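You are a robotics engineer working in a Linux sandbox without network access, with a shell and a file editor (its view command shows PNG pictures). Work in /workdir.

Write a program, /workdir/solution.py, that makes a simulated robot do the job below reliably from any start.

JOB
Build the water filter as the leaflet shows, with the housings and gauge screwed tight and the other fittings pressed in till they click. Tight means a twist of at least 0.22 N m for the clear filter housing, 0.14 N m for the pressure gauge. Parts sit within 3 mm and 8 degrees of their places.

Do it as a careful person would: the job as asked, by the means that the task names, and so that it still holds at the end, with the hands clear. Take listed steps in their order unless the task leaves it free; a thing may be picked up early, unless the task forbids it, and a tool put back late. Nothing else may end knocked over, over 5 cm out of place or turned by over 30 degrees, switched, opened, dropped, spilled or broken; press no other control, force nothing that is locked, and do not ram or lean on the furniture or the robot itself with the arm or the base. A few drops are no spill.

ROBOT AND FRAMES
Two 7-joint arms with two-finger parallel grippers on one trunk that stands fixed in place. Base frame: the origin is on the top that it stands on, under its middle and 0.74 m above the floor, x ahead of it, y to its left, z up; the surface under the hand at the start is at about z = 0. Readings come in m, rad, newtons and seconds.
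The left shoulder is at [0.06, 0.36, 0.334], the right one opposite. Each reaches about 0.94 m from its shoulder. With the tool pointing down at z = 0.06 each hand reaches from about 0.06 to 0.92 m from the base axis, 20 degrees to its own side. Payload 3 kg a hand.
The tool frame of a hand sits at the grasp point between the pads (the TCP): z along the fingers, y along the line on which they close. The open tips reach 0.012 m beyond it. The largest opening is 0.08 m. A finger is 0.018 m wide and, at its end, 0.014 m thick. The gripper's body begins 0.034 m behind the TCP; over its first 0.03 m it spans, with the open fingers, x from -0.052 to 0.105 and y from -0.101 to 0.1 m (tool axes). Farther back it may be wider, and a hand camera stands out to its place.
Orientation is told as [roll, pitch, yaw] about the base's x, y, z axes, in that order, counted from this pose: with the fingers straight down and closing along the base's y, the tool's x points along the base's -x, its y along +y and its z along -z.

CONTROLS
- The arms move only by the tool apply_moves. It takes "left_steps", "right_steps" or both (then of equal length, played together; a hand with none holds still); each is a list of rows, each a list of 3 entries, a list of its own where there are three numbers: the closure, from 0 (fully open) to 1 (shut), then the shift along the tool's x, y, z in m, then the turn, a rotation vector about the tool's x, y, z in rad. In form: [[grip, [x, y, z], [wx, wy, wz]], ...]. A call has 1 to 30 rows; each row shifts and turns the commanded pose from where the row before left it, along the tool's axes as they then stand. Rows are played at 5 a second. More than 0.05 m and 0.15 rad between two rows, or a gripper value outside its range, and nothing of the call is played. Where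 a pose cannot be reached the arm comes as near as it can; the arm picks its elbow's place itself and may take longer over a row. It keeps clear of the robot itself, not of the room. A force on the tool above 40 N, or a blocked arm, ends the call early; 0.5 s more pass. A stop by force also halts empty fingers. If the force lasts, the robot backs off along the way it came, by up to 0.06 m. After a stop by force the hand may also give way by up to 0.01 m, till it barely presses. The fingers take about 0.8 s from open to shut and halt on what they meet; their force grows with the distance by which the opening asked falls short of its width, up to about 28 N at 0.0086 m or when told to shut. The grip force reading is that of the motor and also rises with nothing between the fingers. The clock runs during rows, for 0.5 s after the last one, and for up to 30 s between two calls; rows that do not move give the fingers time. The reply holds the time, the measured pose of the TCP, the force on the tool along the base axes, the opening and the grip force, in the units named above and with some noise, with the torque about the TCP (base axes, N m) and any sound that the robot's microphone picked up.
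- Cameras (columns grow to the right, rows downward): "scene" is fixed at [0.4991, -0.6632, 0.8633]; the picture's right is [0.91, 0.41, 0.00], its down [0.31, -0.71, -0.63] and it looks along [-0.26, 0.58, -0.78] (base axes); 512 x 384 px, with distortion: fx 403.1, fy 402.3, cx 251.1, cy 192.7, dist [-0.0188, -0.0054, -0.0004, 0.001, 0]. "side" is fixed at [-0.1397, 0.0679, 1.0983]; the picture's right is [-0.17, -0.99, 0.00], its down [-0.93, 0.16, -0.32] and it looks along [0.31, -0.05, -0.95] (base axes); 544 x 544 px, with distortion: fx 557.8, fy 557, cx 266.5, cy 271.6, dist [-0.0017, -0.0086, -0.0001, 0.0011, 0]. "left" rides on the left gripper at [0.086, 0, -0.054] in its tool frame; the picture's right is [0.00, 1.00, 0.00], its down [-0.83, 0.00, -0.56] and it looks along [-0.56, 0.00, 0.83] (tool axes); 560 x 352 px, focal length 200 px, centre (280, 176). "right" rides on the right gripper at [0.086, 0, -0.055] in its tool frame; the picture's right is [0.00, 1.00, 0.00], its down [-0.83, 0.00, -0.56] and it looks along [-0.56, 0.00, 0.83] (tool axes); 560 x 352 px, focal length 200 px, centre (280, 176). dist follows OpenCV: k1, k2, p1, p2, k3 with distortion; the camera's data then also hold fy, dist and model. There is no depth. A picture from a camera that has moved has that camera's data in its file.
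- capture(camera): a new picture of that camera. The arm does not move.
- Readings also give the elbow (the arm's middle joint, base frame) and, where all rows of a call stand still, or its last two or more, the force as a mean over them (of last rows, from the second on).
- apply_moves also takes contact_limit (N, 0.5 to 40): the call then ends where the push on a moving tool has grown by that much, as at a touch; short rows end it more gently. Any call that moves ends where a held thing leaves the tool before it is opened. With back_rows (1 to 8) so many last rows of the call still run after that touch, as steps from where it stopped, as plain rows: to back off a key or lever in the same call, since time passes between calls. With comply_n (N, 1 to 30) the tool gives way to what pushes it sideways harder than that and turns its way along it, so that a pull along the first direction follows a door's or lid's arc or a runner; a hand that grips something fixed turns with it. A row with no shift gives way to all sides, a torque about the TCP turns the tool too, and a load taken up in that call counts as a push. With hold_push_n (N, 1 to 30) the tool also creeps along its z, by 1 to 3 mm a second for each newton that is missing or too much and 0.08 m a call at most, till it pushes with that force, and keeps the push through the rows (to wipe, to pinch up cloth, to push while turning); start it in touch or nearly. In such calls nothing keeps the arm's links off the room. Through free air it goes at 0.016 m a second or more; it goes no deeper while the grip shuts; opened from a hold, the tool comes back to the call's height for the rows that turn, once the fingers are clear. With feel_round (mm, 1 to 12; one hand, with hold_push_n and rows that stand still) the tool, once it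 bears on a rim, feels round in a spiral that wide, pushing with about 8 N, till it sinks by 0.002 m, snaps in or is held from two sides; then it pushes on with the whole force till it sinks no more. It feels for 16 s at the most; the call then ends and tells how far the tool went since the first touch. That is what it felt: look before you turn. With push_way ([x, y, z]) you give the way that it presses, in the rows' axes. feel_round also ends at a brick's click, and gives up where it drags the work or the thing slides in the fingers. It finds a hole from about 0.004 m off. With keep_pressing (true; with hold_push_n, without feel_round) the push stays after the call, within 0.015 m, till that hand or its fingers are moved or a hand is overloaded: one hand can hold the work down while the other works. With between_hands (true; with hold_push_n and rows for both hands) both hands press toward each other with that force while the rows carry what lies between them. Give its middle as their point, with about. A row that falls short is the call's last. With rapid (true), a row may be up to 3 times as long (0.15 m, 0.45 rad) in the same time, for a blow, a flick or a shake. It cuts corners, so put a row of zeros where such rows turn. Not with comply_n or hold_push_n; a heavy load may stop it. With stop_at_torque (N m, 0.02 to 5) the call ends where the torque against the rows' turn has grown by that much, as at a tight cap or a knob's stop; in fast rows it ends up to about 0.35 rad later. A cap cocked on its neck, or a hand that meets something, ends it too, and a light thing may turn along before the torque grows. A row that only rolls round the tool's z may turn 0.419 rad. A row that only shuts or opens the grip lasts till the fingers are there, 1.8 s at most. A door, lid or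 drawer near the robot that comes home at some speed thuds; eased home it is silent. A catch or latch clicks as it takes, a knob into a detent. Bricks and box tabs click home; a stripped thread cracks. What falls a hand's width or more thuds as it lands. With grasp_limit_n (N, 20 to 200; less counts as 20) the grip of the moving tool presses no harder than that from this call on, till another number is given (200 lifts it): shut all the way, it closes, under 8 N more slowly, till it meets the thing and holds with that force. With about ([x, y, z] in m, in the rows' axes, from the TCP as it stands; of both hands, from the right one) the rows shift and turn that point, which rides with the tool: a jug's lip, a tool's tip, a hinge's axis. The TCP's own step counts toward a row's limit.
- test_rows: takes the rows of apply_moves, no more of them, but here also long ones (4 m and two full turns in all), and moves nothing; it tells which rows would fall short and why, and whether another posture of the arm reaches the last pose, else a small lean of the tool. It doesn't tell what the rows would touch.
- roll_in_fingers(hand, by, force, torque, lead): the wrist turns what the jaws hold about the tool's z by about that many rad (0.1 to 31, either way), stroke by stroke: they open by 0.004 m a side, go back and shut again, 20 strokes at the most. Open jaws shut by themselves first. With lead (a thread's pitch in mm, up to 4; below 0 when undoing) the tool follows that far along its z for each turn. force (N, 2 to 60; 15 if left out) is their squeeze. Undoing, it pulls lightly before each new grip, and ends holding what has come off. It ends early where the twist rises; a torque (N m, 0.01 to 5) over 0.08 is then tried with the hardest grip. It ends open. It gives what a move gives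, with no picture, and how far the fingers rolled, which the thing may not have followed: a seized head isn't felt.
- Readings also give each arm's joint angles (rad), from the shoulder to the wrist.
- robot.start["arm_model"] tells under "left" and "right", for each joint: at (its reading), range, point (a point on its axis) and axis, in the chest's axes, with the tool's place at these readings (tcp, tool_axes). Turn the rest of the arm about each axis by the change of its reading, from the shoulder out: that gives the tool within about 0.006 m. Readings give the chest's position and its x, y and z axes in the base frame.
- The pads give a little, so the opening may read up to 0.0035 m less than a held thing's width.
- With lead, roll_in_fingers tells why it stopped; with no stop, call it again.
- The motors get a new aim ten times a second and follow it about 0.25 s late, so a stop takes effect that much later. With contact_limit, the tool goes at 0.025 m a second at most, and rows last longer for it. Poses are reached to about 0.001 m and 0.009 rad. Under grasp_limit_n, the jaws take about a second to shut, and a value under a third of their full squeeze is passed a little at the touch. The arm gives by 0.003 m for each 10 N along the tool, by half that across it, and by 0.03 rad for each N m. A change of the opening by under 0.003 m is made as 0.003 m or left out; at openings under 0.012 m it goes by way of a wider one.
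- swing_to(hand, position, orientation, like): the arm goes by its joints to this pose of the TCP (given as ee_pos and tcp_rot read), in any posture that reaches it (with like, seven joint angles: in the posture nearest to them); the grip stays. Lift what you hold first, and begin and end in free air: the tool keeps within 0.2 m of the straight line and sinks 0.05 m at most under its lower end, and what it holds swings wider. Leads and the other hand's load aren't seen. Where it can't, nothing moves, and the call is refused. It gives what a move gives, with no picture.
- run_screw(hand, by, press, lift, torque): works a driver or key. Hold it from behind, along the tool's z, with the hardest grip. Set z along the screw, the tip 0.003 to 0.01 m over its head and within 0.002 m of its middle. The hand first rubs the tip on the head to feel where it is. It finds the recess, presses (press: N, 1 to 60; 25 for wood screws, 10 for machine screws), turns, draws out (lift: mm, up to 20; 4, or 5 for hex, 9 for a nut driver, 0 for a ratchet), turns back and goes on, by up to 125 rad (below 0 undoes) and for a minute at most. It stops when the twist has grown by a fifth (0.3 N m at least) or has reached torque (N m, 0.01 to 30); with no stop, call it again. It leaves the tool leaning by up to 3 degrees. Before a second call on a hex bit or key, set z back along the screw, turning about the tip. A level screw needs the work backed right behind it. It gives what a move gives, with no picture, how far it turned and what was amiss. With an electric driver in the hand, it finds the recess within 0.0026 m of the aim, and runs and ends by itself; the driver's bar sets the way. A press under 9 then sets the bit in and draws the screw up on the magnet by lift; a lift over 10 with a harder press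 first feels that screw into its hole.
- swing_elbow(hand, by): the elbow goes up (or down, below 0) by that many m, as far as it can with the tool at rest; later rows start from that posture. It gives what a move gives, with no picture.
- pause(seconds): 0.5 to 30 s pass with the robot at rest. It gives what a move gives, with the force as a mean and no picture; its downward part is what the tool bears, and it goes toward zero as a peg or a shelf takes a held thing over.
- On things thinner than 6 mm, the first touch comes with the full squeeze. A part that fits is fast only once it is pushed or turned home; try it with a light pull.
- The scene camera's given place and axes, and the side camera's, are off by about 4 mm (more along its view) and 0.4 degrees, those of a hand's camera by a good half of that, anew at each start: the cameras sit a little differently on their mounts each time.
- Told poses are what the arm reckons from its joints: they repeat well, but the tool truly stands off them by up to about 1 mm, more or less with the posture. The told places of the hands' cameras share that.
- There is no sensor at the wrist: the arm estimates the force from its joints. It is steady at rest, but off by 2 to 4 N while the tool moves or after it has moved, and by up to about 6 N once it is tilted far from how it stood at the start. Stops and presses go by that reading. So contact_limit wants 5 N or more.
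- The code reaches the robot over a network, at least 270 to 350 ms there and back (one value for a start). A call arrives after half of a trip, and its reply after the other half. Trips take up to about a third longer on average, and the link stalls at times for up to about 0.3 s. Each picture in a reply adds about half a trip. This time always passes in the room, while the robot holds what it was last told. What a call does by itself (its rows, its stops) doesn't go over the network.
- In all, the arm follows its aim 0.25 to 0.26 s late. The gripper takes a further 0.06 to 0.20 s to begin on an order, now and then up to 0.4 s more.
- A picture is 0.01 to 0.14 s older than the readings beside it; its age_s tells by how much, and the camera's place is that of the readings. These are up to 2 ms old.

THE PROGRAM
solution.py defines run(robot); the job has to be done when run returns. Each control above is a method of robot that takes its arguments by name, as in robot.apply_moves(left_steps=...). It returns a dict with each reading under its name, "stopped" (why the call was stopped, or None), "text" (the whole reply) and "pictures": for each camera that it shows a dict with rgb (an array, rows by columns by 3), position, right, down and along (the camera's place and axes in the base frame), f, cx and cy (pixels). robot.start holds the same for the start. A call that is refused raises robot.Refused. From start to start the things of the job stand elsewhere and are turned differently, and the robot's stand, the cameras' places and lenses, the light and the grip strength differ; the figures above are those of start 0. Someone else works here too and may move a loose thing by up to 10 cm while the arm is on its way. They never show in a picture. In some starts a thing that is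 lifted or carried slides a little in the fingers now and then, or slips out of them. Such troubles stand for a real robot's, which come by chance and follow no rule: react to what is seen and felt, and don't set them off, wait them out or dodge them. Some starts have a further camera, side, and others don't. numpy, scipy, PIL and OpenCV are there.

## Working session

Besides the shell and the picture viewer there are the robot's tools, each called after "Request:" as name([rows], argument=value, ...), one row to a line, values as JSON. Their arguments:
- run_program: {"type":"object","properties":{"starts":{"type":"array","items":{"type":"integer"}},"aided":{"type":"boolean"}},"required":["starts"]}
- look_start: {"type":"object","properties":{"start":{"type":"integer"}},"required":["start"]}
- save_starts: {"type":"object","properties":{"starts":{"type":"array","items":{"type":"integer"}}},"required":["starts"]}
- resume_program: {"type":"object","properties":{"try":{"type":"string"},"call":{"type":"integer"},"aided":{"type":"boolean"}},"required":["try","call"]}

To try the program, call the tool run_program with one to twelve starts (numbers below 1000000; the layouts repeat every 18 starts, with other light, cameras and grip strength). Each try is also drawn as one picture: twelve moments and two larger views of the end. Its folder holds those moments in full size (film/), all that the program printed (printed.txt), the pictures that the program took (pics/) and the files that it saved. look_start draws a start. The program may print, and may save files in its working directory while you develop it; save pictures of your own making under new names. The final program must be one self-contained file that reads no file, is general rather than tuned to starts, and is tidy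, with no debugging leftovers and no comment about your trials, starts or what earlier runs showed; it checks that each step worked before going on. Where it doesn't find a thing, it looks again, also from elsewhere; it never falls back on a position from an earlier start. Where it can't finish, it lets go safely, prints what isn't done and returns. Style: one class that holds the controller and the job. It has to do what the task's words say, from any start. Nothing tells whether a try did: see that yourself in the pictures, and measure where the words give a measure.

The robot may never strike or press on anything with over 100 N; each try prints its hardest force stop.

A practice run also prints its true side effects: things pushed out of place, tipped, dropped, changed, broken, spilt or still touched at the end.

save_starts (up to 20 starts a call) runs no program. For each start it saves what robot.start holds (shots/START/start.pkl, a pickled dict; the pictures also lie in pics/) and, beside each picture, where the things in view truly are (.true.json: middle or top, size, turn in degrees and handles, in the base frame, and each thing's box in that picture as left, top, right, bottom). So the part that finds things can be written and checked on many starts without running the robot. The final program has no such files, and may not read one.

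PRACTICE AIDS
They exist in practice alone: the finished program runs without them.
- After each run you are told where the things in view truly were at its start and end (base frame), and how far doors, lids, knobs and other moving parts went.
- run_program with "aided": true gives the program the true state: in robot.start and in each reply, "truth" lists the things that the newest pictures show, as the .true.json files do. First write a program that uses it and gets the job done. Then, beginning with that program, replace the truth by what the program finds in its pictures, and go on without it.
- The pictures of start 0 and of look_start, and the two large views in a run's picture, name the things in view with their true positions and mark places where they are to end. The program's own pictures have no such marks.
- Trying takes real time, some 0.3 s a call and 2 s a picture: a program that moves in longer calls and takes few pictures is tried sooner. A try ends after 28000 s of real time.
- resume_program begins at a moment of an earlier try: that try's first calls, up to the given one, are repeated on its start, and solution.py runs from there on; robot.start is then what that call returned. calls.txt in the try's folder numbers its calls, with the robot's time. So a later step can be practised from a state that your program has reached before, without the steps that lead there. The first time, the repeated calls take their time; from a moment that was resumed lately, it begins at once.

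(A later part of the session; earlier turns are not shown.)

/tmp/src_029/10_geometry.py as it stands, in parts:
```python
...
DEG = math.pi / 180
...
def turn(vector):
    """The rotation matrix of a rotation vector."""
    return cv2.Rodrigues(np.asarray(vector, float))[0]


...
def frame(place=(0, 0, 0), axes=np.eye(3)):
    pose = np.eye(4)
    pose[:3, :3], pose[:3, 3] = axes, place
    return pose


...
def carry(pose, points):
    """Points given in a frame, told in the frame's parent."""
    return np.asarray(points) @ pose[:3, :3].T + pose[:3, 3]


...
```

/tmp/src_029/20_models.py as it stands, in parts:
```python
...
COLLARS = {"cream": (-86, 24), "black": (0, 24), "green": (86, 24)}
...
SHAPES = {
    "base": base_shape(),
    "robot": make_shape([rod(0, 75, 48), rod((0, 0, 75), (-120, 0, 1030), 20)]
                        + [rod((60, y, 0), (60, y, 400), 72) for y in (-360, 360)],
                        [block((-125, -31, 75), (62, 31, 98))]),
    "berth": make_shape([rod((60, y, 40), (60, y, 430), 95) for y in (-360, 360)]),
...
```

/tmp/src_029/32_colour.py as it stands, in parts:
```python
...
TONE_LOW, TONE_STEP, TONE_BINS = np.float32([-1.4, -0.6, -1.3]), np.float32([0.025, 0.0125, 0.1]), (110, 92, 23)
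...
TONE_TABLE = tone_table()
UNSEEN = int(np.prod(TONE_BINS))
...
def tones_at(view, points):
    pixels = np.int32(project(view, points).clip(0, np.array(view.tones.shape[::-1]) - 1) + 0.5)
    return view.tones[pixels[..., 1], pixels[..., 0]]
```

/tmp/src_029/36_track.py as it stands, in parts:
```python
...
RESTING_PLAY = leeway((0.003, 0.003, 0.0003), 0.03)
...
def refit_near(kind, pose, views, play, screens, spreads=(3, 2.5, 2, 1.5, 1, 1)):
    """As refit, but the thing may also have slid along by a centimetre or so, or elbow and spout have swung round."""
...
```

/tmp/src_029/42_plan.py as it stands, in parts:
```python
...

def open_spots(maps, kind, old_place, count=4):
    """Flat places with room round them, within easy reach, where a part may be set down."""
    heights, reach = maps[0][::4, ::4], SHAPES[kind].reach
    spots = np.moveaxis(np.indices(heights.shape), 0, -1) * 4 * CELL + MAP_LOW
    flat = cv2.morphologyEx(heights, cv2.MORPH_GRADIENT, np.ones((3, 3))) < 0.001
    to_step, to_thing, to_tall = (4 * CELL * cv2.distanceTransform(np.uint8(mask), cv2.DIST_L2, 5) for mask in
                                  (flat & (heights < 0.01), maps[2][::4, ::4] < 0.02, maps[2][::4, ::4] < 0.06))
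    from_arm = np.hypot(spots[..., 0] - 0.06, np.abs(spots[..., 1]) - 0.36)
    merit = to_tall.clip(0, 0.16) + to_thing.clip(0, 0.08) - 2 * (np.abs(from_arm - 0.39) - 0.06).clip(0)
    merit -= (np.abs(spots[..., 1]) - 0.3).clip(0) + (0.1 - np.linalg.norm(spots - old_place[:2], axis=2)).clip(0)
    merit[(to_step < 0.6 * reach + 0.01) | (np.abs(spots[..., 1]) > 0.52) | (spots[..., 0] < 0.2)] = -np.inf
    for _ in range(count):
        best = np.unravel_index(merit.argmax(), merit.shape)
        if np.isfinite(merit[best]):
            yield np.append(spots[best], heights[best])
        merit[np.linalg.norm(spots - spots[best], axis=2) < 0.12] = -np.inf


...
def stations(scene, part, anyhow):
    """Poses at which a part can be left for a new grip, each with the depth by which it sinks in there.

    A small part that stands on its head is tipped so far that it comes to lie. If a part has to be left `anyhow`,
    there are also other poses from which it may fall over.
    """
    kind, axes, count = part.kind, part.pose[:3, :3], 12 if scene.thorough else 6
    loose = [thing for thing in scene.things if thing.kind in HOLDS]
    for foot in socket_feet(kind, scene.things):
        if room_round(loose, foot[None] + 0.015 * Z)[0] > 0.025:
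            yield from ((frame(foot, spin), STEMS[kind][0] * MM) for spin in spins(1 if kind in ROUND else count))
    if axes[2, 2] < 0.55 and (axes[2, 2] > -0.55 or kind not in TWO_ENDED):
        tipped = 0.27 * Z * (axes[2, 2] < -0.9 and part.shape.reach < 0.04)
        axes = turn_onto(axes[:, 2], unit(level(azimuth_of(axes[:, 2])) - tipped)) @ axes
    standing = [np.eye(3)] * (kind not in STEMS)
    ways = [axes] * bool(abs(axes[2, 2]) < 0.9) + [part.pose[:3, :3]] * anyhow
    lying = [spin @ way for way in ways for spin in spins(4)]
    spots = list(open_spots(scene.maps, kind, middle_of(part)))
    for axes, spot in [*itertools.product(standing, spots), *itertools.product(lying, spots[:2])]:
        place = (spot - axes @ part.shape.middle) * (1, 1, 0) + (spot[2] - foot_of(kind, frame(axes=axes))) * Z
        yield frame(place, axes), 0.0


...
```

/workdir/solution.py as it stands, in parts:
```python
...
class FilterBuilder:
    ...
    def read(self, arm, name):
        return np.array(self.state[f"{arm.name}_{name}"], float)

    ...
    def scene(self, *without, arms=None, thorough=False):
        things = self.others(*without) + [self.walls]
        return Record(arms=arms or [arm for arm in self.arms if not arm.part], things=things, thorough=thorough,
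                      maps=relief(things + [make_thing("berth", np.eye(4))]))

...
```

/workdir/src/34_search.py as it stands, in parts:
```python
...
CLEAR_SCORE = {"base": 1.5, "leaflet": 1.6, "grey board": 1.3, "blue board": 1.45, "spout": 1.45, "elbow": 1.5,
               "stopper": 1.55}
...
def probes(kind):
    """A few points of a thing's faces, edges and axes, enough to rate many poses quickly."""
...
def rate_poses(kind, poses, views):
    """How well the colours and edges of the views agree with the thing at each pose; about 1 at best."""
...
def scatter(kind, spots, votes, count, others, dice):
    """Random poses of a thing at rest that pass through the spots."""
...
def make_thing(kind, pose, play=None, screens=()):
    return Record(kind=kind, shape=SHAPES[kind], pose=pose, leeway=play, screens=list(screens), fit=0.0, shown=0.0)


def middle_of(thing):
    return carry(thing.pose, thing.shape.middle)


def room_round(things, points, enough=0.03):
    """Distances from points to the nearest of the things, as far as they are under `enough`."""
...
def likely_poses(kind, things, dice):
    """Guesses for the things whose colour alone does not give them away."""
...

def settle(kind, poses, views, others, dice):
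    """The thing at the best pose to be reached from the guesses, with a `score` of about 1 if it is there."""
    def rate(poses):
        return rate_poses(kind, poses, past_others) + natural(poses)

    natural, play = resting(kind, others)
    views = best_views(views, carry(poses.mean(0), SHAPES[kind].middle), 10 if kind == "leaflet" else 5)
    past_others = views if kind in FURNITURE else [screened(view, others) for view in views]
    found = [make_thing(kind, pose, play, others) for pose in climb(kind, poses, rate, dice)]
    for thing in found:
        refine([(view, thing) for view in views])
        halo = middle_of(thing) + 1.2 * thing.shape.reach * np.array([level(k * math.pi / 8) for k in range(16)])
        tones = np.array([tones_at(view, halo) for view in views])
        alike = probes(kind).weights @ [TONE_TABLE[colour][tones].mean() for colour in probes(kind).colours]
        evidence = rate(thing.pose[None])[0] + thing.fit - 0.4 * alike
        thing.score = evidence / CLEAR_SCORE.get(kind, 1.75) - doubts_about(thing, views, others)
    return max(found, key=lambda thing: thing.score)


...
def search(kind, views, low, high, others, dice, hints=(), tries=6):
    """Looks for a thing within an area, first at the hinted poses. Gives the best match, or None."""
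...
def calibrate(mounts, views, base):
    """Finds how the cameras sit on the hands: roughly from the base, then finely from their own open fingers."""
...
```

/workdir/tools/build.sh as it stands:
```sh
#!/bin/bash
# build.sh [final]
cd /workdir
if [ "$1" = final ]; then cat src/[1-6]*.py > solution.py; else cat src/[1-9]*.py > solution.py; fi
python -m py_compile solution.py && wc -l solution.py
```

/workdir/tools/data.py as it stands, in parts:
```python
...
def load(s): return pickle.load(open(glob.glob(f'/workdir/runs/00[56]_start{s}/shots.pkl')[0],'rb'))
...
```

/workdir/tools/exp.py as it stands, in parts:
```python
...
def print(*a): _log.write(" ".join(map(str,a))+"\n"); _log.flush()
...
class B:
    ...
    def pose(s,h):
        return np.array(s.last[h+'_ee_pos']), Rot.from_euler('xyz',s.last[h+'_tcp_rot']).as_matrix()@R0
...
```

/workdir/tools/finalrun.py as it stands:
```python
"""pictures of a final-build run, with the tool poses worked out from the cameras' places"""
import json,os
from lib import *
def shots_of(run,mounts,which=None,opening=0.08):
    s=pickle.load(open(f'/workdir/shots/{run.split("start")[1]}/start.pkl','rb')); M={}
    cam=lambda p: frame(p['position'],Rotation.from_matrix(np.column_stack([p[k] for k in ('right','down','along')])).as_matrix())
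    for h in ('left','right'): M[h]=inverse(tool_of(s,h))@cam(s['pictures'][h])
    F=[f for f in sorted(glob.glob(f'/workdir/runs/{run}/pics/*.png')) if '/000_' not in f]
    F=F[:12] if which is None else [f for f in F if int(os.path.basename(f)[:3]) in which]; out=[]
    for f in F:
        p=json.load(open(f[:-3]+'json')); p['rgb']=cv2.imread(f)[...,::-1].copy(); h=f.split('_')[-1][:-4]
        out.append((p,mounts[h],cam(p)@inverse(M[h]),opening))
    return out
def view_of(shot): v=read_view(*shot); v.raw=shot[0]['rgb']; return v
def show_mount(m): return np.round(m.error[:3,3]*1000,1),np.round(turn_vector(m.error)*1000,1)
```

View /tmp/p.png

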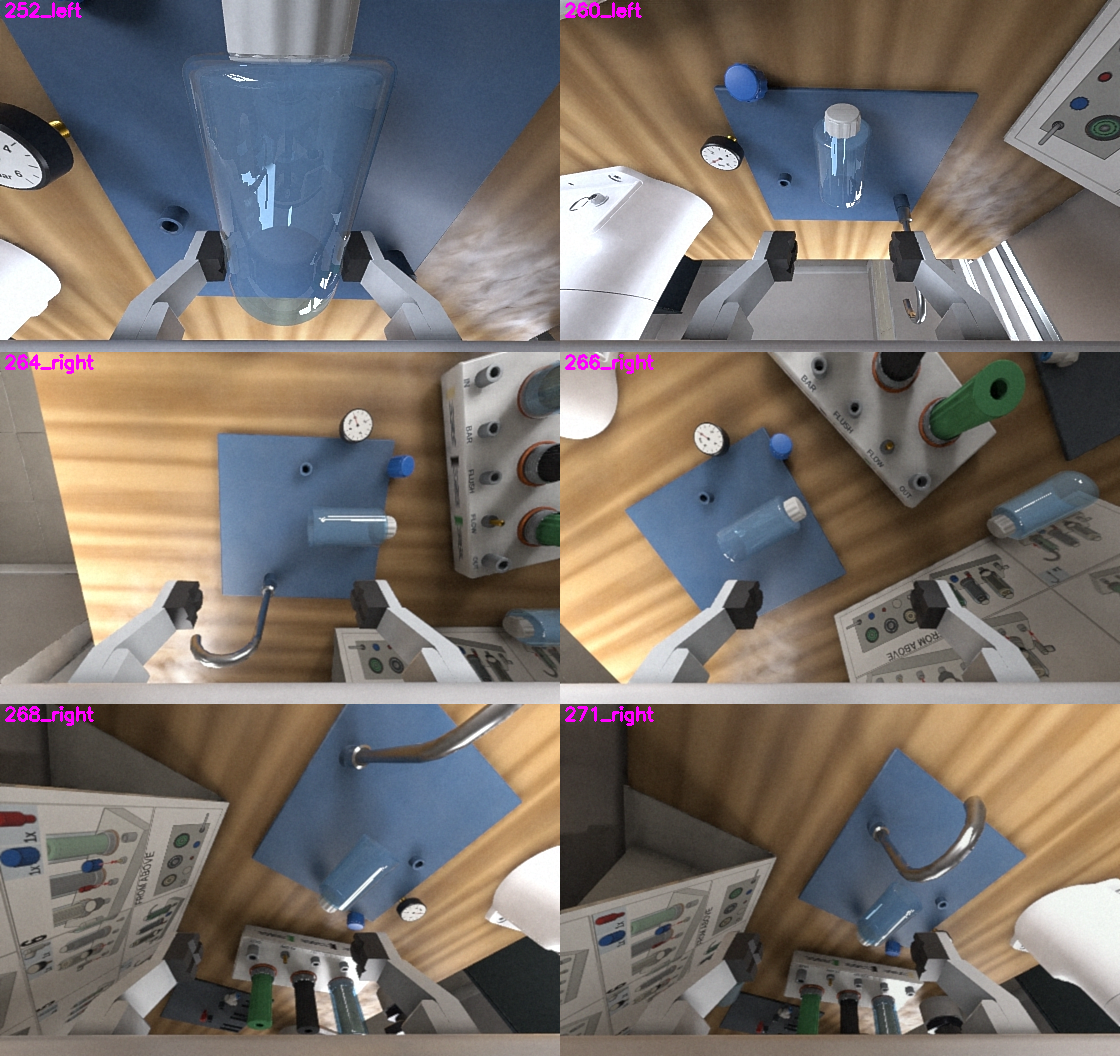

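```bash
cd /workdir/tools; export OMP_NUM_THREADS=1; cat > /tmp/a.py <<'E'
from finalrun import *
import time
run='036_start239'
dice=np.random.default_rng(0)
mounts={h:Record(error=np.eye(4),doubt=8) for h in ('left','right')}
views=[view_of(s) for s in shots_of(run,mounts)]
things=[make_thing("robot", np.eye(4))]
base=search("base", views, (0.1, -0.3), (0.6, 0.3), things, dice)
calibrate(list(mounts.values()),views,base)
views=[view_of(s) for s in shots_of(run,mounts)]
things.append(settle("base", base.pose[None], views, things, dice))
for kind in ("blue board","grey board","leaflet"):
    things.append(search(kind,views,(0.12,-0.6),(0.66,0.62),things,dice,likely_poses(kind,things,dice)))
    print(kind,things[-1].score,things[-1].pose[:3,3])
pickle.dump(([(t.kind,t.pose) for t in things],{h:m.error for h,m in mounts.items()}),open('/tmp/s239.pkl','wb'))
axes=turn(89*DEG*Z)@turn(math.pi/2*Y); true=frame(np.array([.36,-.22,.036])-axes@SHAPES['housing'].middle,axes)
for which in ([260],[264],[266],[268],[264,266,268]):
    V=[view_of(s) for s in shots_of(run,mounts,which)]
    r=refit_near('housing',true,V,RESTING_PLAY,things)
    s=settle('housing',true[None],V,things,dice)
    print(which,'refit score %.2f fit %.2f'%(r.score,r.fit),np.round(middle_of(r)*1000,1),'rate %.2f'%rate_poses('housing',r.pose[None],V)[0],'| settle %.2f fit %.2f'%(s.score,s.fit),np.round(middle_of(s)*1000,1))
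    pr=probes('housing'); pts=carry(true,pr.points[pr.colours=='clear'])
    for v in V:
        t=tones_at(v,pts); ok=t<UNSEEN
        g=np.array(np.unravel_index(t[ok],TONE_BINS)).T*TONE_STEP+TONE_LOW
        print('   tones',np.round(np.median(g,0),2),np.round(g.std(0),2),'clear %.2f azure %.2f'%(TONE_TABLE['clear'][t].mean(),TONE_TABLE['azure'][t].mean()))
s=search('housing',V,(.16,-.42),(.56,-.02),things,dice,[true]); print('search',s.score,s.fit,middle_of(s))
E
python < /tmp/a.py; cat ../src/36_track.py | head -70; sed -n 1,62p ../src/42_plan.py
```

```text
blue board 1.0933106719557313 [ 0.36070908 -0.28655276  0.        ]
grey board 1.1609109513976499 [0.37265652 0.32233718 0.        ]
leaflet 0.7365097529043219 [ 0.64187449 -0.01042567  0.        ]
[260] refit score 0.60 fit 0.41 [ 360.3 -220.    36. ] rate 0.64 | settle 0.48 fit 0.47 [ 360.4 -223.    30.5]
   tones [-0.47  0.01  0.1 ] [0.18 0.02 0.28] clear 0.23 azure 0.59
[264] refit score 0.58 fit 0.44 [ 361.3 -221.5   36. ] rate 0.57 | settle 0.57 fit 0.48 [ 361.8 -219.3   29.2]
   tones [-0.52  0.01  0.1 ] [0.15 0.01 0.27] clear 0.22 azure 0.66
[266] refit score 0.54 fit 0.39 [ 359.5 -220.6   36. ] rate 0.56 | settle 0.58 fit 0.44 [ 359.2 -221.1   34. ]
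   tones [-0.5   0.01  0.1 ] [0.13 0.01 0.22] clear 0.17 azure 0.74
[268] refit score 0.44 fit 0.41 [ 360.8 -219.    36. ] rate 0.36 | settle 0.49 fit 0.39 [ 322.8 -207.5   56.4]
   tones [-0.6   0.01 -0.1 ] [0.16 0.02 0.22] clear 0.15 azure 0.71
[264, 266, 268] refit score 0.46 fit 0.35 [ 360.6 -220.8   36. ] rate 0.46 | settle 0.49 fit 0.37 [ 359.9 -221.    33.7]
   tones [-0.52  0.01  0.1 ] [0.15 0.01 0.27] clear 0.22 azure 0.66
   tones [-0.5   0.01  0.1 ] [0.13 0.01 0.22] clear 0.17 azure 0.74
   tones [-0.6   0.01 -0.1 ] [0.16 0.02 0.22] clear 0.15 azure 0.71
search 0.488324266063497 0.36435806788333264 [ 0.35953072 -0.22118038  0.03425411]


WIDE_SPREADS = (5, 4, 3, 2, 1.5, 1, 1)
RESTING_PLAY = leeway((0.003, 0.003, 0.0003), 0.03)


def refit(kind, pose, views, play, screens=(), spreads=(3, 2.5, 2, 1.5, 1, 1)):
    """The thing as the views show it near a known pose, with a `score` of about 1 if it is there."""
    thing = make_thing(kind, pose, play, screens)
    refine([(view, thing) for view in views], spreads)
    thing.score = (rate_poses(kind, thing.pose[None], views)[0] + thing.fit) / CLEAR_SCORE.get(kind, 1.75)
    return thing


def refit_near(kind, pose, views, play, screens, spreads=(3, 2.5, 2, 1.5, 1, 1)):
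    """As refit, but the thing may also have slid along by a centimetre or so, or elbow and spout have swung round."""
    starts = [pose]
    if kind == "elbow":
        starts += [turned(pose, turn(spin * Z), pose[:3, 3]) for spin in (-0.15, 0.15)]
        play = play + leeway(0, 0.17 * Z)
    seen = max((refit(kind, start, views, play, screens, spreads) for start in starts), key=lambda seen: seen.score)
    if seen.score > 0.9:
        return seen
    slides = [shifted(pose, (x * MM, y * MM, 0)) for x, y in itertools.product(range(-12, 13), repeat=2)]
    swings = [seen.pose @ frame(0 * Z, turn((*lean, spin))) for spin in np.linspace(-0.4, 0.4, 33)
              for lean in itertools.product((-0.04, -0.02, 0, 0.02, 0.04), repeat=2) if kind == "spout"]
    guesses = np.array(slides + swings)
    moved = refit(kind, guesses[rate_poses(kind, guesses, views).argmax()], views, play, screens)
    return moved if moved.score > max(seen.score + 0.15, 0.7) else seen


def pinched_wall(tool):
    """Where the fingers hold a ring, for a pose of the tool in its frame."""
    return np.array([0, math.copysign(26.8, tool[1, 3]), 2]) * MM


def refit_held(kind, grip, view, dice):
    """A held part as its hand's camera shows it. It may have turned between the pads or, more likely, slid.

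    It slides the way that was down at some time since it was taken. A ring may sag instead. The spout's
    distance from the camera is hard to see, so a change of that needs more evidence. Which way the elbow
    points shows only from above.
    """
    def oddity(poses):
        moves = ((poses @ np.append(local(pose, pivot), 1))[:, :3] - pivot) @ axes
        turns = Rotation.from_matrix(poses[:, :3, :3] @ pose[:3, :3].T).as_rotvec() @ axes * (1, 1, kind not in ROUND)
        aside = moves[:, None] - (moves @ downs[:30].T).clip(0)[..., None] * downs[:30]
        still, slid = (np.log1p((sizes / spreads[:3]) ** 2) @ (depthwise, 1, 1) for sizes in (moves, aside))
        spun = np.log1p((turns / spreads[3:]) ** 2) @ (1, depthwise, 1)
        return 0.03 * (np.minimum(still, 2.3 + slid.min(1)) + spun)

    def fitted(guess):
        play = leeway(1.6 * spreads[:3], spreads[3:], axes)
        play[:3, 3:] = np.cross(play[3:, 3:].T, carry(guess, SHAPES[kind].middle) - pivot).T
        return refit(kind, guess, [view], play, (), (4, 3, 2.5, 2, 1.5, 1))

    pose, across, depthwise = view.tool @ inverse(grip.first), view.tool[:3, 1], 3 if kind == "spout" else 1
    pivot = carry(pose, pinched_wall(grip.first)) if kind == "ring" else view.tool[:3, 3]
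    ahead = unit(np.cross(across, Z))
    axes = np.column_stack([ahead, across, np.cross(ahead, across)])
    spin = 0.015 + 0.15 * unit(camera_pose(view)[:3, 3] - pivot)[2] ** 2 if kind == "elbow" else 0.03
    spreads = np.array([0.0015, 0.0007, 0.0015, min(grip.wobble, 0.015), grip.wobble, spin])
    x, _, z = view.tool[:3, :3] @ grip.down @ axes
    angles = math.atan2(x, -z) * dice.uniform(-1, 2, 400).clip(0, 1)
    downs = np.column_stack([np.sin(angles), 0 * angles, -np.cos(angles)])
    part, fingers = (points @ axes @ downs.T for points in
                     (carry(pose, probes(kind).hull), carry(view.tool, FINGER_POINTS)))
    steps = dice.standard_t(2, (900, 6)) * spreads * (1, 0, 1, 0, 1, kind not in ROUND) * (dice.random((900, 6)) < 0.7)
    steps[:, 2] = steps[:, 2].clip(None, 0.008)
    if kind == "ring":


# ------------------------------------------------------ room for the hand

CELL, MAP_LOW, MAP_SIZE = 1.5 * MM, np.array([-0.15, -0.85]), np.array([720, 1160])
# Margins of the fingers and of the hand's body, in cells, and what it costs to have less.
MARGINS = (((1, np.inf), (2, 1.5), (4, 0.5)), ((2, np.inf), (4, 4.0), (7, 2.0), (10, 0.8)))


def shell(rods, blocks, step, count):
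    shape = make_shape(rods, blocks, step)
    return np.float32(np.vstack([shape.points[clearance(shape, shape.points) > -MM], skin(shape, count).points]))


HAND_POINTS = shell([rod(-110, -94, 32), rod(-140, -110, 44), rod(-180, -140, 51),
                     rod((0, 0, -125), (-62, -62, -125), 16), rod((30, 0, -96), (85, 0, -75), 9)],
                    [block((-20, -102, -105), (20, 102, -34)), block((-52, -16, -80), (-20, 16, -43)),
                     block((-14, -15, -28), (14, 15, 0), within=frame(CAMERA_PLACE, turn(-34 * DEG * Y)))], 8 * MM, 330)
FINGER_POINTS = shell([], finger_blocks(0.002), 4 * MM, 120)
FINGER_SIDES = np.float32(np.sign(FINGER_POINTS) * Y)


def cells_of(points):
    return np.int32((points[..., :2] - np.float32(MAP_LOW)) / np.float32(CELL) + 0.5).clip(0, MAP_SIZE - 1)


@functools.lru_cache(120)
def top_view(kind, pose_bytes):
    """The window of the map that a thing covers, and the heights of its top there."""
    shape, pose = SHAPES[kind], np.frombuffer(pose_bytes).reshape(4, 4)
    corners = cells_of(carry(pose, shape.middle + CORNERS * shape.half))
    window = tuple(slice(low, high + 1) for low, high in zip(corners.min(0), corners.max(0)))
    spots = np.moveaxis(np.mgrid[window], 0, -1) * CELL + MAP_LOW
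    eye = np.append(spots.mean((0, 1)) + 0.1, 1000)
    rays = np.pad(spots.reshape(-1, 2), ((0, 0), (0, 1))) - eye
    depth = cast(shape, local(pose, eye), rays @ pose[:3, :3]).min(1).reshape(spots.shape[:2])
    return window, np.float32(eye[2] * (1 - np.minimum(depth, 1)))


def relief(things, widest=10):
    """Height maps of the things, widened by 0, 1, 2 ... cells."""
    maps = [np.zeros(MAP_SIZE, np.float32)]
    for thing in things:
        window, heights = top_view(thing.kind, thing.pose.tobytes())
        maps[0][window] = np.maximum(maps[0][window], heights)
    for k in range(widest):
        maps.append(cv2.dilate(maps[-1], cv2.getStructuringElement((cv2.MORPH_CROSS, cv2.MORPH_RECT)[k % 2], (3, 3))))
    return maps


def headroom(maps, poses, points):
    """For each height map and pose, how far the lowest of the points stays above the map."""
    room = np.empty((len(maps), len(poses)))
    for first in range(0, len(poses), 200):
        some = np.float32(poses[first:first + 200])
        x, y, z = (some[:, :3, :3] @ np.float32(points.T) + some[:, :3, 3:]).transpose(1, 0, 2)
        row, column = (np.int32((value - float(low)) / CELL + 0.5).clip(0, size - 1)
                       for value, low, size in zip((x, y), MAP_LOW, MAP_SIZE))
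        index = row * MAP_SIZE[1] + column
        room[:, first:first + 200] = [(z - heights.take(index)).min(1) for heights in maps]
    return room
```

```bash
cd /workdir/tools; export OMP_NUM_THREADS=1; cat > /tmp/a.py <<'E'
from finalrun import *
import time,sys
runs=[os.path.basename(r) for r in sorted(glob.glob('/workdir/runs/03[236]_start*')) if os.path.exists('/workdir/shots/'+r.split('start')[1]+'/start.pkl')]
runs=runs[int(os.environ['K'])::2][-3:]
for run in runs:
    dice=np.random.default_rng(0)
    mounts={h:Record(error=np.eye(4),doubt=8) for h in ('left','right')}
    views=[view_of(s) for s in shots_of(run,mounts)]
    things=[make_thing("robot", np.eye(4))]
    base=search("base", views, (0.1, -0.3), (0.6, 0.3), things, dice)
    calibrate(list(mounts.values()),views,base)
    views=[view_of(s) for s in shots_of(run,mounts)]
    things.append(settle("base", base.pose[None], views, things, dice))
    for kind in ("blue board","leaflet"):
        things.append(search(kind,views,(0.12,-0.6),(0.66,0.62),things,dice,likely_poses(kind,things,dice)))
    b=things[2].pose[:2,3]
    def false(V,label):
        out=[]
        for k in range(5):
            spots=np.column_stack([b+dice.uniform(-.08,.08,(1,2)),[0.04]])
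            s=settle('housing',scatter('housing',spots,np.ones(1),600,things,dice),V,things,dice)
            if room_round([things[2]],middle_of(s)[None]*(1,1,0))[0]<0.002: out.append(round(s.score*1.75,2))
        print(run,label,out,flush=True)
    false(views,'cartridges unknown')
    for kind in COLLARS: things.append(search(kind,views,b-.25,b+.25,things,dice))
    false(views,'cartridges known')
E
(K=0 timeout 100 python < /tmp/a.py &  K=1 timeout 100 python < /tmp/a.py; wait); cat t_mix.py | head -60
```

```text
033_start237 cartridges unknown [np.float64(0.41), np.float64(0.45), np.float64(0.42), np.float64(0.48), np.float64(0.38)]
036_start239 cartridges unknown [np.float64(0.39), np.float64(0.4), np.float64(0.49), np.float64(0.32), np.float64(0.52)]
033_start237 cartridges known [np.float64(0.35), np.float64(0.12), np.float64(0.5), np.float64(0.35), np.float64(0.29)]
036_start239 cartridges known [np.float64(0.27), np.float64(0.36), np.float64(0.31), np.float64(0.25)]
"""t_mix.py seeds : whole job by planner + ways on made-up layouts (kinematic stub)"""
import sys,time,lib
from t_drop import *
def layout(seed):
    d=np.random.default_rng(seed); s=int(d.integers(18)); _,T=setup(s); walls=T.pop(); robot=T.pop()
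    ox=round((walls.pose[0,3]-.632)/.05)*.05; g=[t for t in T if t.kind=='grey board'][0]; gx=.265+ox; gy=round((g.pose[1,3]-.025)/.05)*.05+.025
    F=[t for t in T if t.kind in FURNITURE[1:]]; T=[robot]+F
    def fits(t,gap,flat=True):
        H=relief(T+[walls],gap)[gap]; pts=carry(t.pose,np.vstack([probes(t.kind).hull,t.shape.points])); h=H[tuple(cells_of(pts).T)]
        return h.max() if h.max()<(.001 if t.kind=='base' else .009) and (np.ptp(h)<.001 or not flat) else None
    while 1:
        yaw=d.choice([0,180,0,180,90,-90])+d.normal(0,14); t=make_thing('base',frame((gx-.035+d.normal(0,.025),gy-.31+d.normal(0,.018),0),turn(yaw*DEG*Z)))
        if fits(t,1) is not None: T.insert(1,t); break
    B={t.kind[0]:t for t in F if 'board' in t.kind}; T+=[t for t in setup(s)[1] if t.kind in('ring','spout')]
    for kind in ['housing']*3+['cream','black','green','elbow','stopper','gauge','knob']:
        lie=d.random()<{'housing':.35,'elbow':1,'stopper':.15,'gauge':.12,'knob':.15}.get(kind,.1); P=B['g' if kind in lib.GREY_BOARD_PARTS else 'b'].pose
        for k in range(999):
            R=rest_axes(kind,d) if lie else turn(d.uniform(0,7)*Z)
            if kind=='housing' and R[2,2]<-.5: continue
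            p=carry(P,d.uniform(-1,1,3)*(.12+.07*(lie and SHAPES[kind].reach>.04)))*(1,1,0); t=make_thing(kind,frame(p-R@SHAPES[kind].middle*(1,1,0),R)); h=fits(t,2)
            if h is not None: t.pose=shifted(t.pose,(h-foot_of(kind,t.pose))*Z); T.append(t); break
    return s,T,walls
class Stub:
    class Refused(Exception): pass
    def __init__(s,start): s.start={**start,'pictures':{},'text':'','stopped':None}
    def to(s,h,q,op=None):
        T=joint_frames(s.b.arms[h=='right'].chain,q)[0,7]; r=s.start=dict(s.start); r[h+'_joint angles']=q; r[h+'_ee_pos']=T[:3,3]; r[h+'_tcp_rot']=roll_pitch_yaw(T[:3,:3]@DOWN); r['text']=''
        if op is not None: a=s.b.arms[h=='right']; r[h+'_opening']=max(op,a.grip.width if a.part else 0)
        return r
    def swing_to(s,hand,like,**k): return s.to(hand,np.array(like))
    def apply_moves(s,**k):
        h='left' if 'left_steps' in k else 'right'; c=s.b.arms[h=='right'].chain; q=np.array(s.start[h+'_joint angles']); T=joint_frames(c,q)[0,7]
        for g,a,w in k[h+'_steps']:
            T=T@frame(a,turn(w)); n=follow(Record(**{**vars(c),'low':c.low-.06,'high':c.high+.06}),q,T,5)[0]
            if np.isnan(n[0]): return {**s.to(h,q),'text':'out of reach'}
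            q=n
        return s.to(h,q,.08*(1-g))
class Sim(FB):
    def at(b,st): b.travel(st); b.glide(st.arm,st.tool)
    def take(b,part,st):
        b.at(st); a=st.arm; a.part,a.grip,b.things=part,Record(**vars(st.grip)),b.others(part); b.play(a,[0]); b.glide(a,shifted(a.aim,.024*Z)); b.line+='A'*st.grip.unsure
    def put(b,st,step):
        b.at(st); part=st.arm.part; part.pose=st.part
        if not st.depth and not st.final: part.pose=shifted(part.pose,-Z*((foot_of(part.kind,part.pose)+.0005)%.008-.0005))
        if st.final: step.part,step.done=part,part.kind not in lib.TIGHT_TWIST; part.pose=b.seated_pose(step)
        else: b.line+='>' if step and part.kind==step.kind else '(%s)'%part.kind[:2]
        b.let_go(st.arm,st.opening)
    def approach(b,part,st): b.at(st); step=b.step_of(part); step.done,step.run=True,lib.THREAD_RUN; part.pose=b.seated_pose(step); b.line+='s%.0f'%(st.sweep/DEG) if st.sweep<1.5 else ''; raise RuntimeError('')
    def find_again(b,t): b.missing=[m for m in b.missing if m is not t]; b.things.append(t); b.found_last=t
    def advance(b,step,n):
        b.line+=' '+step.kind[:2]+':' if not n else ''
        try: FB.advance(b,step,n)
        except RuntimeError as e:
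            b.line+='' if not str(e) else 'n' if 'where it was' in str(e) else 'w' if 'free way' in str(e) else 'j' if 'through' in str(e) else '[%s]'%str(e)[9:24]
            if n>28: raise LookupError(e)
            raise
def make(seed):
    s,T,walls=layout(seed); r=Stub(load(s)['start']); b=r.b=Sim(r); b.things,b.walls,b.base,b.line=T,walls,T[1],''
    for a in b.arms: b.state=r.to(a.name,PARKED); a.aim=b.tool(a)
    return b
```

```bash
cd /workdir; grep -n "CLEAR_SCORE\|open_spots" src/*.py; python - <<'E'
def edit(p,*pairs):
    s=open(p).read()
    for a,b in pairs:
        assert s.count(a)==1,(a,s.count(a))
        s=s.replace(a,b)
    open(p,'w').write(s)
edit('src/34_search.py',
('''def settle(kind, poses, views, others, dice):
''','''def blends_in(kind, points, things):
    """For each point, whether a part hardly shows there: the clear housing takes on the blue board's colour."""
    boards = [thing for thing in things if (kind, thing.kind) == ("housing", "blue board")]
    return room_round(boards, points * (1, 1, 0)) < 0.002


def clear_score(thing):
    """How much evidence a thing usually gives where it really is."""
    faint = blends_in(thing.kind, carry(thing.pose, probes(thing.kind).hull), thing.screens).mean()
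    return CLEAR_SCORE.get(thing.kind, 1.75) - 0.7 * faint


def settle(kind, poses, views, others, dice):
'''),
('evidence / CLEAR_SCORE.get(kind, 1.75)','evidence / clear_score(thing)'))
edit('src/36_track.py',('+ thing.fit) / CLEAR_SCORE.get(kind, 1.75)','+ thing.fit) / clear_score(thing)'))
edit('src/42_plan.py',
('''def open_spots(maps, kind, old_place, count=4):
    """Flat places with room round them, within easy reach, where a part may be set down."""
    heights, reach = maps[0][::4, ::4], SHAPES[kind].reach
''','''def open_spots(scene, kind, old_place, count=4):
    """Flat places with room round them, within easy reach, where a part may be set down and shows well."""
    maps, heights, reach = scene.maps, scene.maps[0][::4, ::4], SHAPES[kind].reach
'''),
('''    merit[(to_step < 0.6''','''    merit -= 0.2 * blends_in(kind, np.dstack([spots, heights]).reshape(-1, 3), scene.things).reshape(merit.shape)
    merit[(to_step < 0.6'''),
('open_spots(scene.maps, kind','open_spots(scene, kind'))
E
grep -n "CLEAR_SCORE\|open_spots" src/*.py; head -30 tools/lib.py; tail -12 tools/t_mix.py; tools/build.sh final; awk 'length>120' solution.py | wc -l
cd tools; export OMP_NUM_THREADS=1; cat > /tmp/a.py <<'E'
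from finalrun import *
run='036_start239'; dice=np.random.default_rng(0)
T,E=pickle.load(open('/tmp/s239.pkl','rb')); things=[make_thing(*t) for t in T]; mounts={h:Record(error=e,doubt=3) for h,e in E.items()}
axes=turn(89*DEG*Z)@turn(math.pi/2*Y); true=frame(np.array([.36,-.22,.036])-axes@SHAPES['housing'].middle,axes)
for which in ([260],[264,266,268],[264,266,268,271,273]):
    V=[view_of(s) for s in shots_of(run,mounts,which)]
    r=refit_near('housing',true,V,RESTING_PLAY,things); print(which,'refit %.2f'%r.score,np.round(middle_of(r)*1000,1))
    for h in ([true],[]):
        s=search('housing',V,(.16,-.42),(.56,-.02),things,dice,h); print('  search',len(h),round(s.score,2),np.round(middle_of(s)*1000,1),np.round(s.pose[:3,2],2))
E
python < /tmp/a.py
```

```text
src/34_search.py:5:CLEAR_SCORE = {"base": 1.5, "leaflet": 1.6, "grey board": 1.3, "blue board": 1.45, "spout": 1.45, "elbow": 1.5,
src/34_search.py:384:        thing.score = evidence / CLEAR_SCORE.get(kind, 1.75) - doubts_about(thing, views, others)
src/36_track.py:11:    thing.score = (rate_poses(kind, thing.pose[None], views)[0] + thing.fit) / CLEAR_SCORE.get(kind, 1.75)
src/42_plan.py:298:def open_spots(maps, kind, old_place, count=4):
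src/42_plan.py:337:    spots = list(open_spots(scene.maps, kind, middle_of(part)))
src/34_search.py:5:CLEAR_SCORE = {"base": 1.5, "leaflet": 1.6, "grey board": 1.3, "blue board": 1.45, "spout": 1.45, "elbow": 1.5,
src/34_search.py:378:    return CLEAR_SCORE.get(thing.kind, 1.75) - 0.7 * faint
src/42_plan.py:298:def open_spots(scene, kind, old_place, count=4):
src/42_plan.py:338:    spots = list(open_spots(scene, kind, middle_of(part)))
import glob as _g
for _f in sorted(_g.glob('/workdir/src/[1-5]*.py')): exec(compile(open(_f).read(),_f,'exec'))
from data import *
def tool_of(read,h): return frame(read[h+'_ee_pos'],Rotation.from_euler('xyz',read[h+'_tcp_rot']).as_matrix()@DOWN)
def new_mount(): return Record(error=np.eye(4),doubt=8,white=np.ones(3))
def views_of(shots,mounts=None):
    mounts=mounts or {h:new_mount() for h in ('left','right')}
    out=[]
    for s in shots:
        v=make_view(s['pic'],mounts[s['h']],tool_of(s['read'],s['h']),s['read'][s['h']+'_opening']); v.raw=s['pic']['rgb']; v.h=s['h']; v.truth=s.get('truth'); out.append(v)
    return out
def draw(view,items,scale=3,box=None,gain=None,col=(255,255,0)):
    P=[trace(view,sh,po)[1] for sh,po in items]
    if box is None:
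        A=np.vstack(P)
        if not len(A): return np.zeros((8,8,3),np.uint8)
        box=[max(0,int(A[:,0].min()-8)),max(0,int(A[:,1].min()-8)),int(A[:,0].max()+9),int(A[:,1].max()+9)]
    im=view.raw[box[1]:box[3],box[0]:box[2]].astype(np.float32)
    if scale>50: scale=scale/max(im.shape[:2])
    im=np.clip(im*(gain or 240/np.percentile(im,99.5)),0,255).astype(np.uint8)
    im=cv2.resize(im,None,fx=scale,fy=scale,interpolation=cv2.INTER_CUBIC)
    for p in np.vstack(P) if P else []:
        cv2.circle(im,tuple(np.round(((p-box[:2]+0.5)*scale-0.5)*16).astype(int).tolist()),10,col,-1,cv2.LINE_AA,4)
    return im
def cal_views(s):
    c=pickle.load(open('/workdir/view/cal.pkl','rb'))[s]
    m={h:new_mount() for h in ('left','right')}
    for h in m: m[h].error=c[h]; m[h].doubt=3
    return views_of(load(s)['shots'],m),c['base']
PAL=dict(wood=(120,80,30),white=(255,255,255),cream=(255,255,120),clear=(120,230,255),grey=(110,110,110),black=(0,0,0),azure=(70,100,160),blue=(0,0,255),red=(255,0,0),orange=(255,140,0),green=(0,220,0))
    for a in b.arms: b.state=r.to(a.name,PARKED); a.aim=b.tool(a)
    return b
if __name__=='__main__':
  import re
  for seed in eval(sys.argv[1]):
    b=make(seed); t0=time.time()
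    for step in b.steps:
        try: b.complete(step)
        except LookupError as e:
            b.line+='XXXX'; p=([a.part for a in b.arms if a.part]+b.loose_parts(step.kind)+b.missing+[step.part])[0]; b.things=b.others(p)+[p]; b.missing=[]; step.part=p; step.run=lib.THREAD_RUN; p.pose=b.seated_pose(step)
            for a in b.arms: a.part=None; b.state=b.robot.to(a.name,PARKED); a.aim=b.tool(a)
    print(seed,(b.base.pose[:2,3]*1000).round().astype(int),round(azimuth_of(b.base.pose[:3,0])/DEG),re.sub(r' (..:|el:>)(?= |$)','',b.line),'%.0fs'%(time.time()-t0),flush=True)
2564 solution.py
0
[260] refit 1.00 [ 360.3 -220.    36. ]
  search 1 1.07 [ 360.5 -221.6   34. ] [ 0.01  1.   -0.05]
  search 0 0.96 [ 360.5 -223.3   30.3] [ 0.02  1.   -0.01]
[264, 266, 268] refit 0.77 [ 360.6 -220.8   36. ]
  search 1 0.85 [ 359.8 -221.2   34.6] [ 0.01  1.   -0.02]
  search 0 0.81 [ 359.5 -221.1   34. ] [ 0.01  1.   -0.01]
[264, 266, 268, 271, 273] refit 0.75 [ 360.8 -220.2   36. ]
  search 1 0.79 [ 360.  -220.8   34.9] [ 0.01  1.   -0.01]
  search 0 0.79 [ 360.9 -220.7   36.2] [-0.01  1.   -0.05]
```

```bash
cd /workdir/tools; export OMP_NUM_THREADS=1; (timeout 200 python t_mix.py "range(0,8)" > /tmp/m0.txt 2>&1 & timeout 200 python t_mix.py "range(8,16)" > /tmp/m1.txt 2>&1; wait); grep -v "planned anew" /tmp/m0.txt /tmp/m1.txt -h; cd ..; tools/build.sh final; cp solution.py tools/solution_037.txt
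```

```text
0 [296 -33] 178  ho:> ga:s60 21s
1 [338  -8] -168  ho:nA> ga:s60 34s
2 [270 -79] 173  ga:s60 kn:w 31s
3 [340 -45] -36  ga:s60 15s
4 [372 127] -92  el:>> ga:s60 34s
5 [324 -27] 71  ga:s60 16s
6 [266  13] -155  ri:n(ho) ga:s60 36s
8 [296 -41] 161  ga:s60 20s
9 [289 -73] -87  ga:s60 kn:> 16s
10 [310 120] -100  ho:> ga:s30 st:>> 30s
11 [361   6] 19  ho:> ga:s60 15s
12 [349 -22] -165  ri:n(ho) ho:> ga:s45 27s
13 [354 116] -133  ga:s60 15s
14 [331  24] 17  ga:s60 37s
15 [294  98] 101  ga:s60 st:>>> 24s
2564 solution.py
```

Request:
run_program(starts=[239])

```text
start 239: the program ran to its end; ended at 1096 s after 490 calls; force stops 0; side effects: none; picture: runs/038_start239/film.png
truly, at the start (base frame, m): filter base middle [0.285, -0.001, 0.029], turned 14.0 degrees; orange sealing ring middle [0.288, 0.405, 0.017], turned -90.0 degrees; cream sediment filter middle [0.326, -0.467, 0.02], turned 95.0 degrees; orange sealing ring middle [0.288, 0.321, 0.017], turned -90.0 degrees; black carbon filter middle [0.414, -0.204, 0.054], turned 128.0 degrees; orange sealing ring middle [0.288, 0.237, 0.017], turned -90.0 degrees; green mineral filter middle [0.403, -0.291, 0.054], turned -92.0 degrees; clear filter housing middle [0.464, 0.366, 0.064], turned 22.0 degrees; clear filter housing middle [0.567, 0.281, 0.028], turned -1.0 degrees; clear filter housing middle [0.527, 0.114, 0.028], turned -163.0 degrees; white inlet elbow middle [0.354, 0.219, 0.016], turned 58.0 degrees; pressure gauge middle [0.23, -0.22, 0.017], turned -19.0 degrees; red flush stopper middle [0.394, 0.334, 0.021], turned 173.0 degrees; blue flow knob middle [0.279, -0.148, 0.016], turned -98.0 degrees; steel filter spout middle [0.452, -0.364, 0.089],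 turned -92.0 degrees; water filter leaflet middle [0.644, -0.011, 0.133], turned -90.0 degrees
truly, at the end (base frame, m): filter base middle [0.281, -0.002, 0.029], turned 15.0 degrees; orange sealing ring middle [0.357, 0.045, 0.036], turned 151.0 degrees; cream sediment filter middle [0.192, -0.001, 0.083], turned -164.0 degrees; orange sealing ring middle [0.274, 0.022, 0.036], turned -120.0 degrees; black carbon filter middle [0.276, 0.021, 0.083], turned 115.0 degrees; orange sealing ring middle [0.192, -0.001, 0.036], turned 62.0 degrees; green mineral filter middle [0.358, 0.043, 0.083], turned -121.0 degrees; clear filter housing middle [0.192, -0.001, 0.094], turned -76.0 degrees; clear filter housing middle [0.275, 0.022, 0.094], turned 52.0 degrees; clear filter housing middle [0.358, 0.044, 0.094], turned -91.0 degrees; white inlet elbow middle [0.168, -0.078, 0.055], turned 16.0 degrees; pressure gauge middle [0.235, -0.06, 0.053], turned -125.0 degrees; red flush stopper middle [0.293, -0.044, 0.048], turned 112.0 degrees; blue flow knob middle [0.351, -0.028, 0.051], turned -55.0 degrees; steel filter spout middle [0.435, -0.005, 0.115], turned 16.0 degrees
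The ring step is planned anew: the ring needs another stance.
The ring step is planned anew: the ring needs another stance.
The housing stands a twist of 0.53 N m.
The housing stands a twist of 0.57 N m.
The housing step is planned anew: the housing is not where it was.
The housing step is planned anew: the housing is not where it was.
The housing step is planned anew: the housing needs another stance.
The housing step is planned anew: the housing needs another stance.
The housing stands a twist of 0.51 N m.
The gauge stands a twist of 0.37 N m.
```

```bash
cd /workdir; cmp solution.py tools/solution_037.txt && echo same; ls -la --time-style=full-iso runs/038_start239 | head; uptime; ps aux --sort=-%cpu | head -5 | cut -c1-150
```

```text
same
total 1492
drwxr-xr-x   4 agent agent    4096 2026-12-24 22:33:08.915386116 +0000 .
drwxr-xr-x 199 agent agent    4096 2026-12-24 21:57:10.927478307 +0000 ..
-rw-r--r--   1 agent agent   11059 1970-01-01 00:00:00.000000000 +0000 calls.txt
drwxr-xr-x   2 agent agent    4096 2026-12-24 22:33:08.879386117 +0000 film
-rw-r--r--   1 agent agent 1343447 1970-01-01 00:00:00.000000000 +0000 film.png
drwxr-xr-x   2 agent agent   12288 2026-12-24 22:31:20.396500794 +0000 pics
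-rw-r--r--   1 agent agent     552 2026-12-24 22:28:46.140673139 +0000 printed.txt
-rw-r--r--   1 agent agent  140773 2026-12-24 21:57:10.937879799 +0000 solution.py
 22:34:42 up 22:46,  0 users,  load average: 0.00, 0.01, 0.06
USER       PID %CPU %MEM    VSZ   RSS TTY      STAT START   TIME COMMAND
root         1  0.4  0.3  69168 16296 ?        S<Ll Dec23   6:08 /process_api --firecracker-init --addr 0.0.0.0:2024 --max-ws-buffer-size 32768 --bloc
root      9049  0.3  0.0      0     0 ?        I    06:11   3:41 [kdamond.0]
root        48  0.0  0.0      0     0 ?        S    Dec23   1:04 [kswapd0]
```

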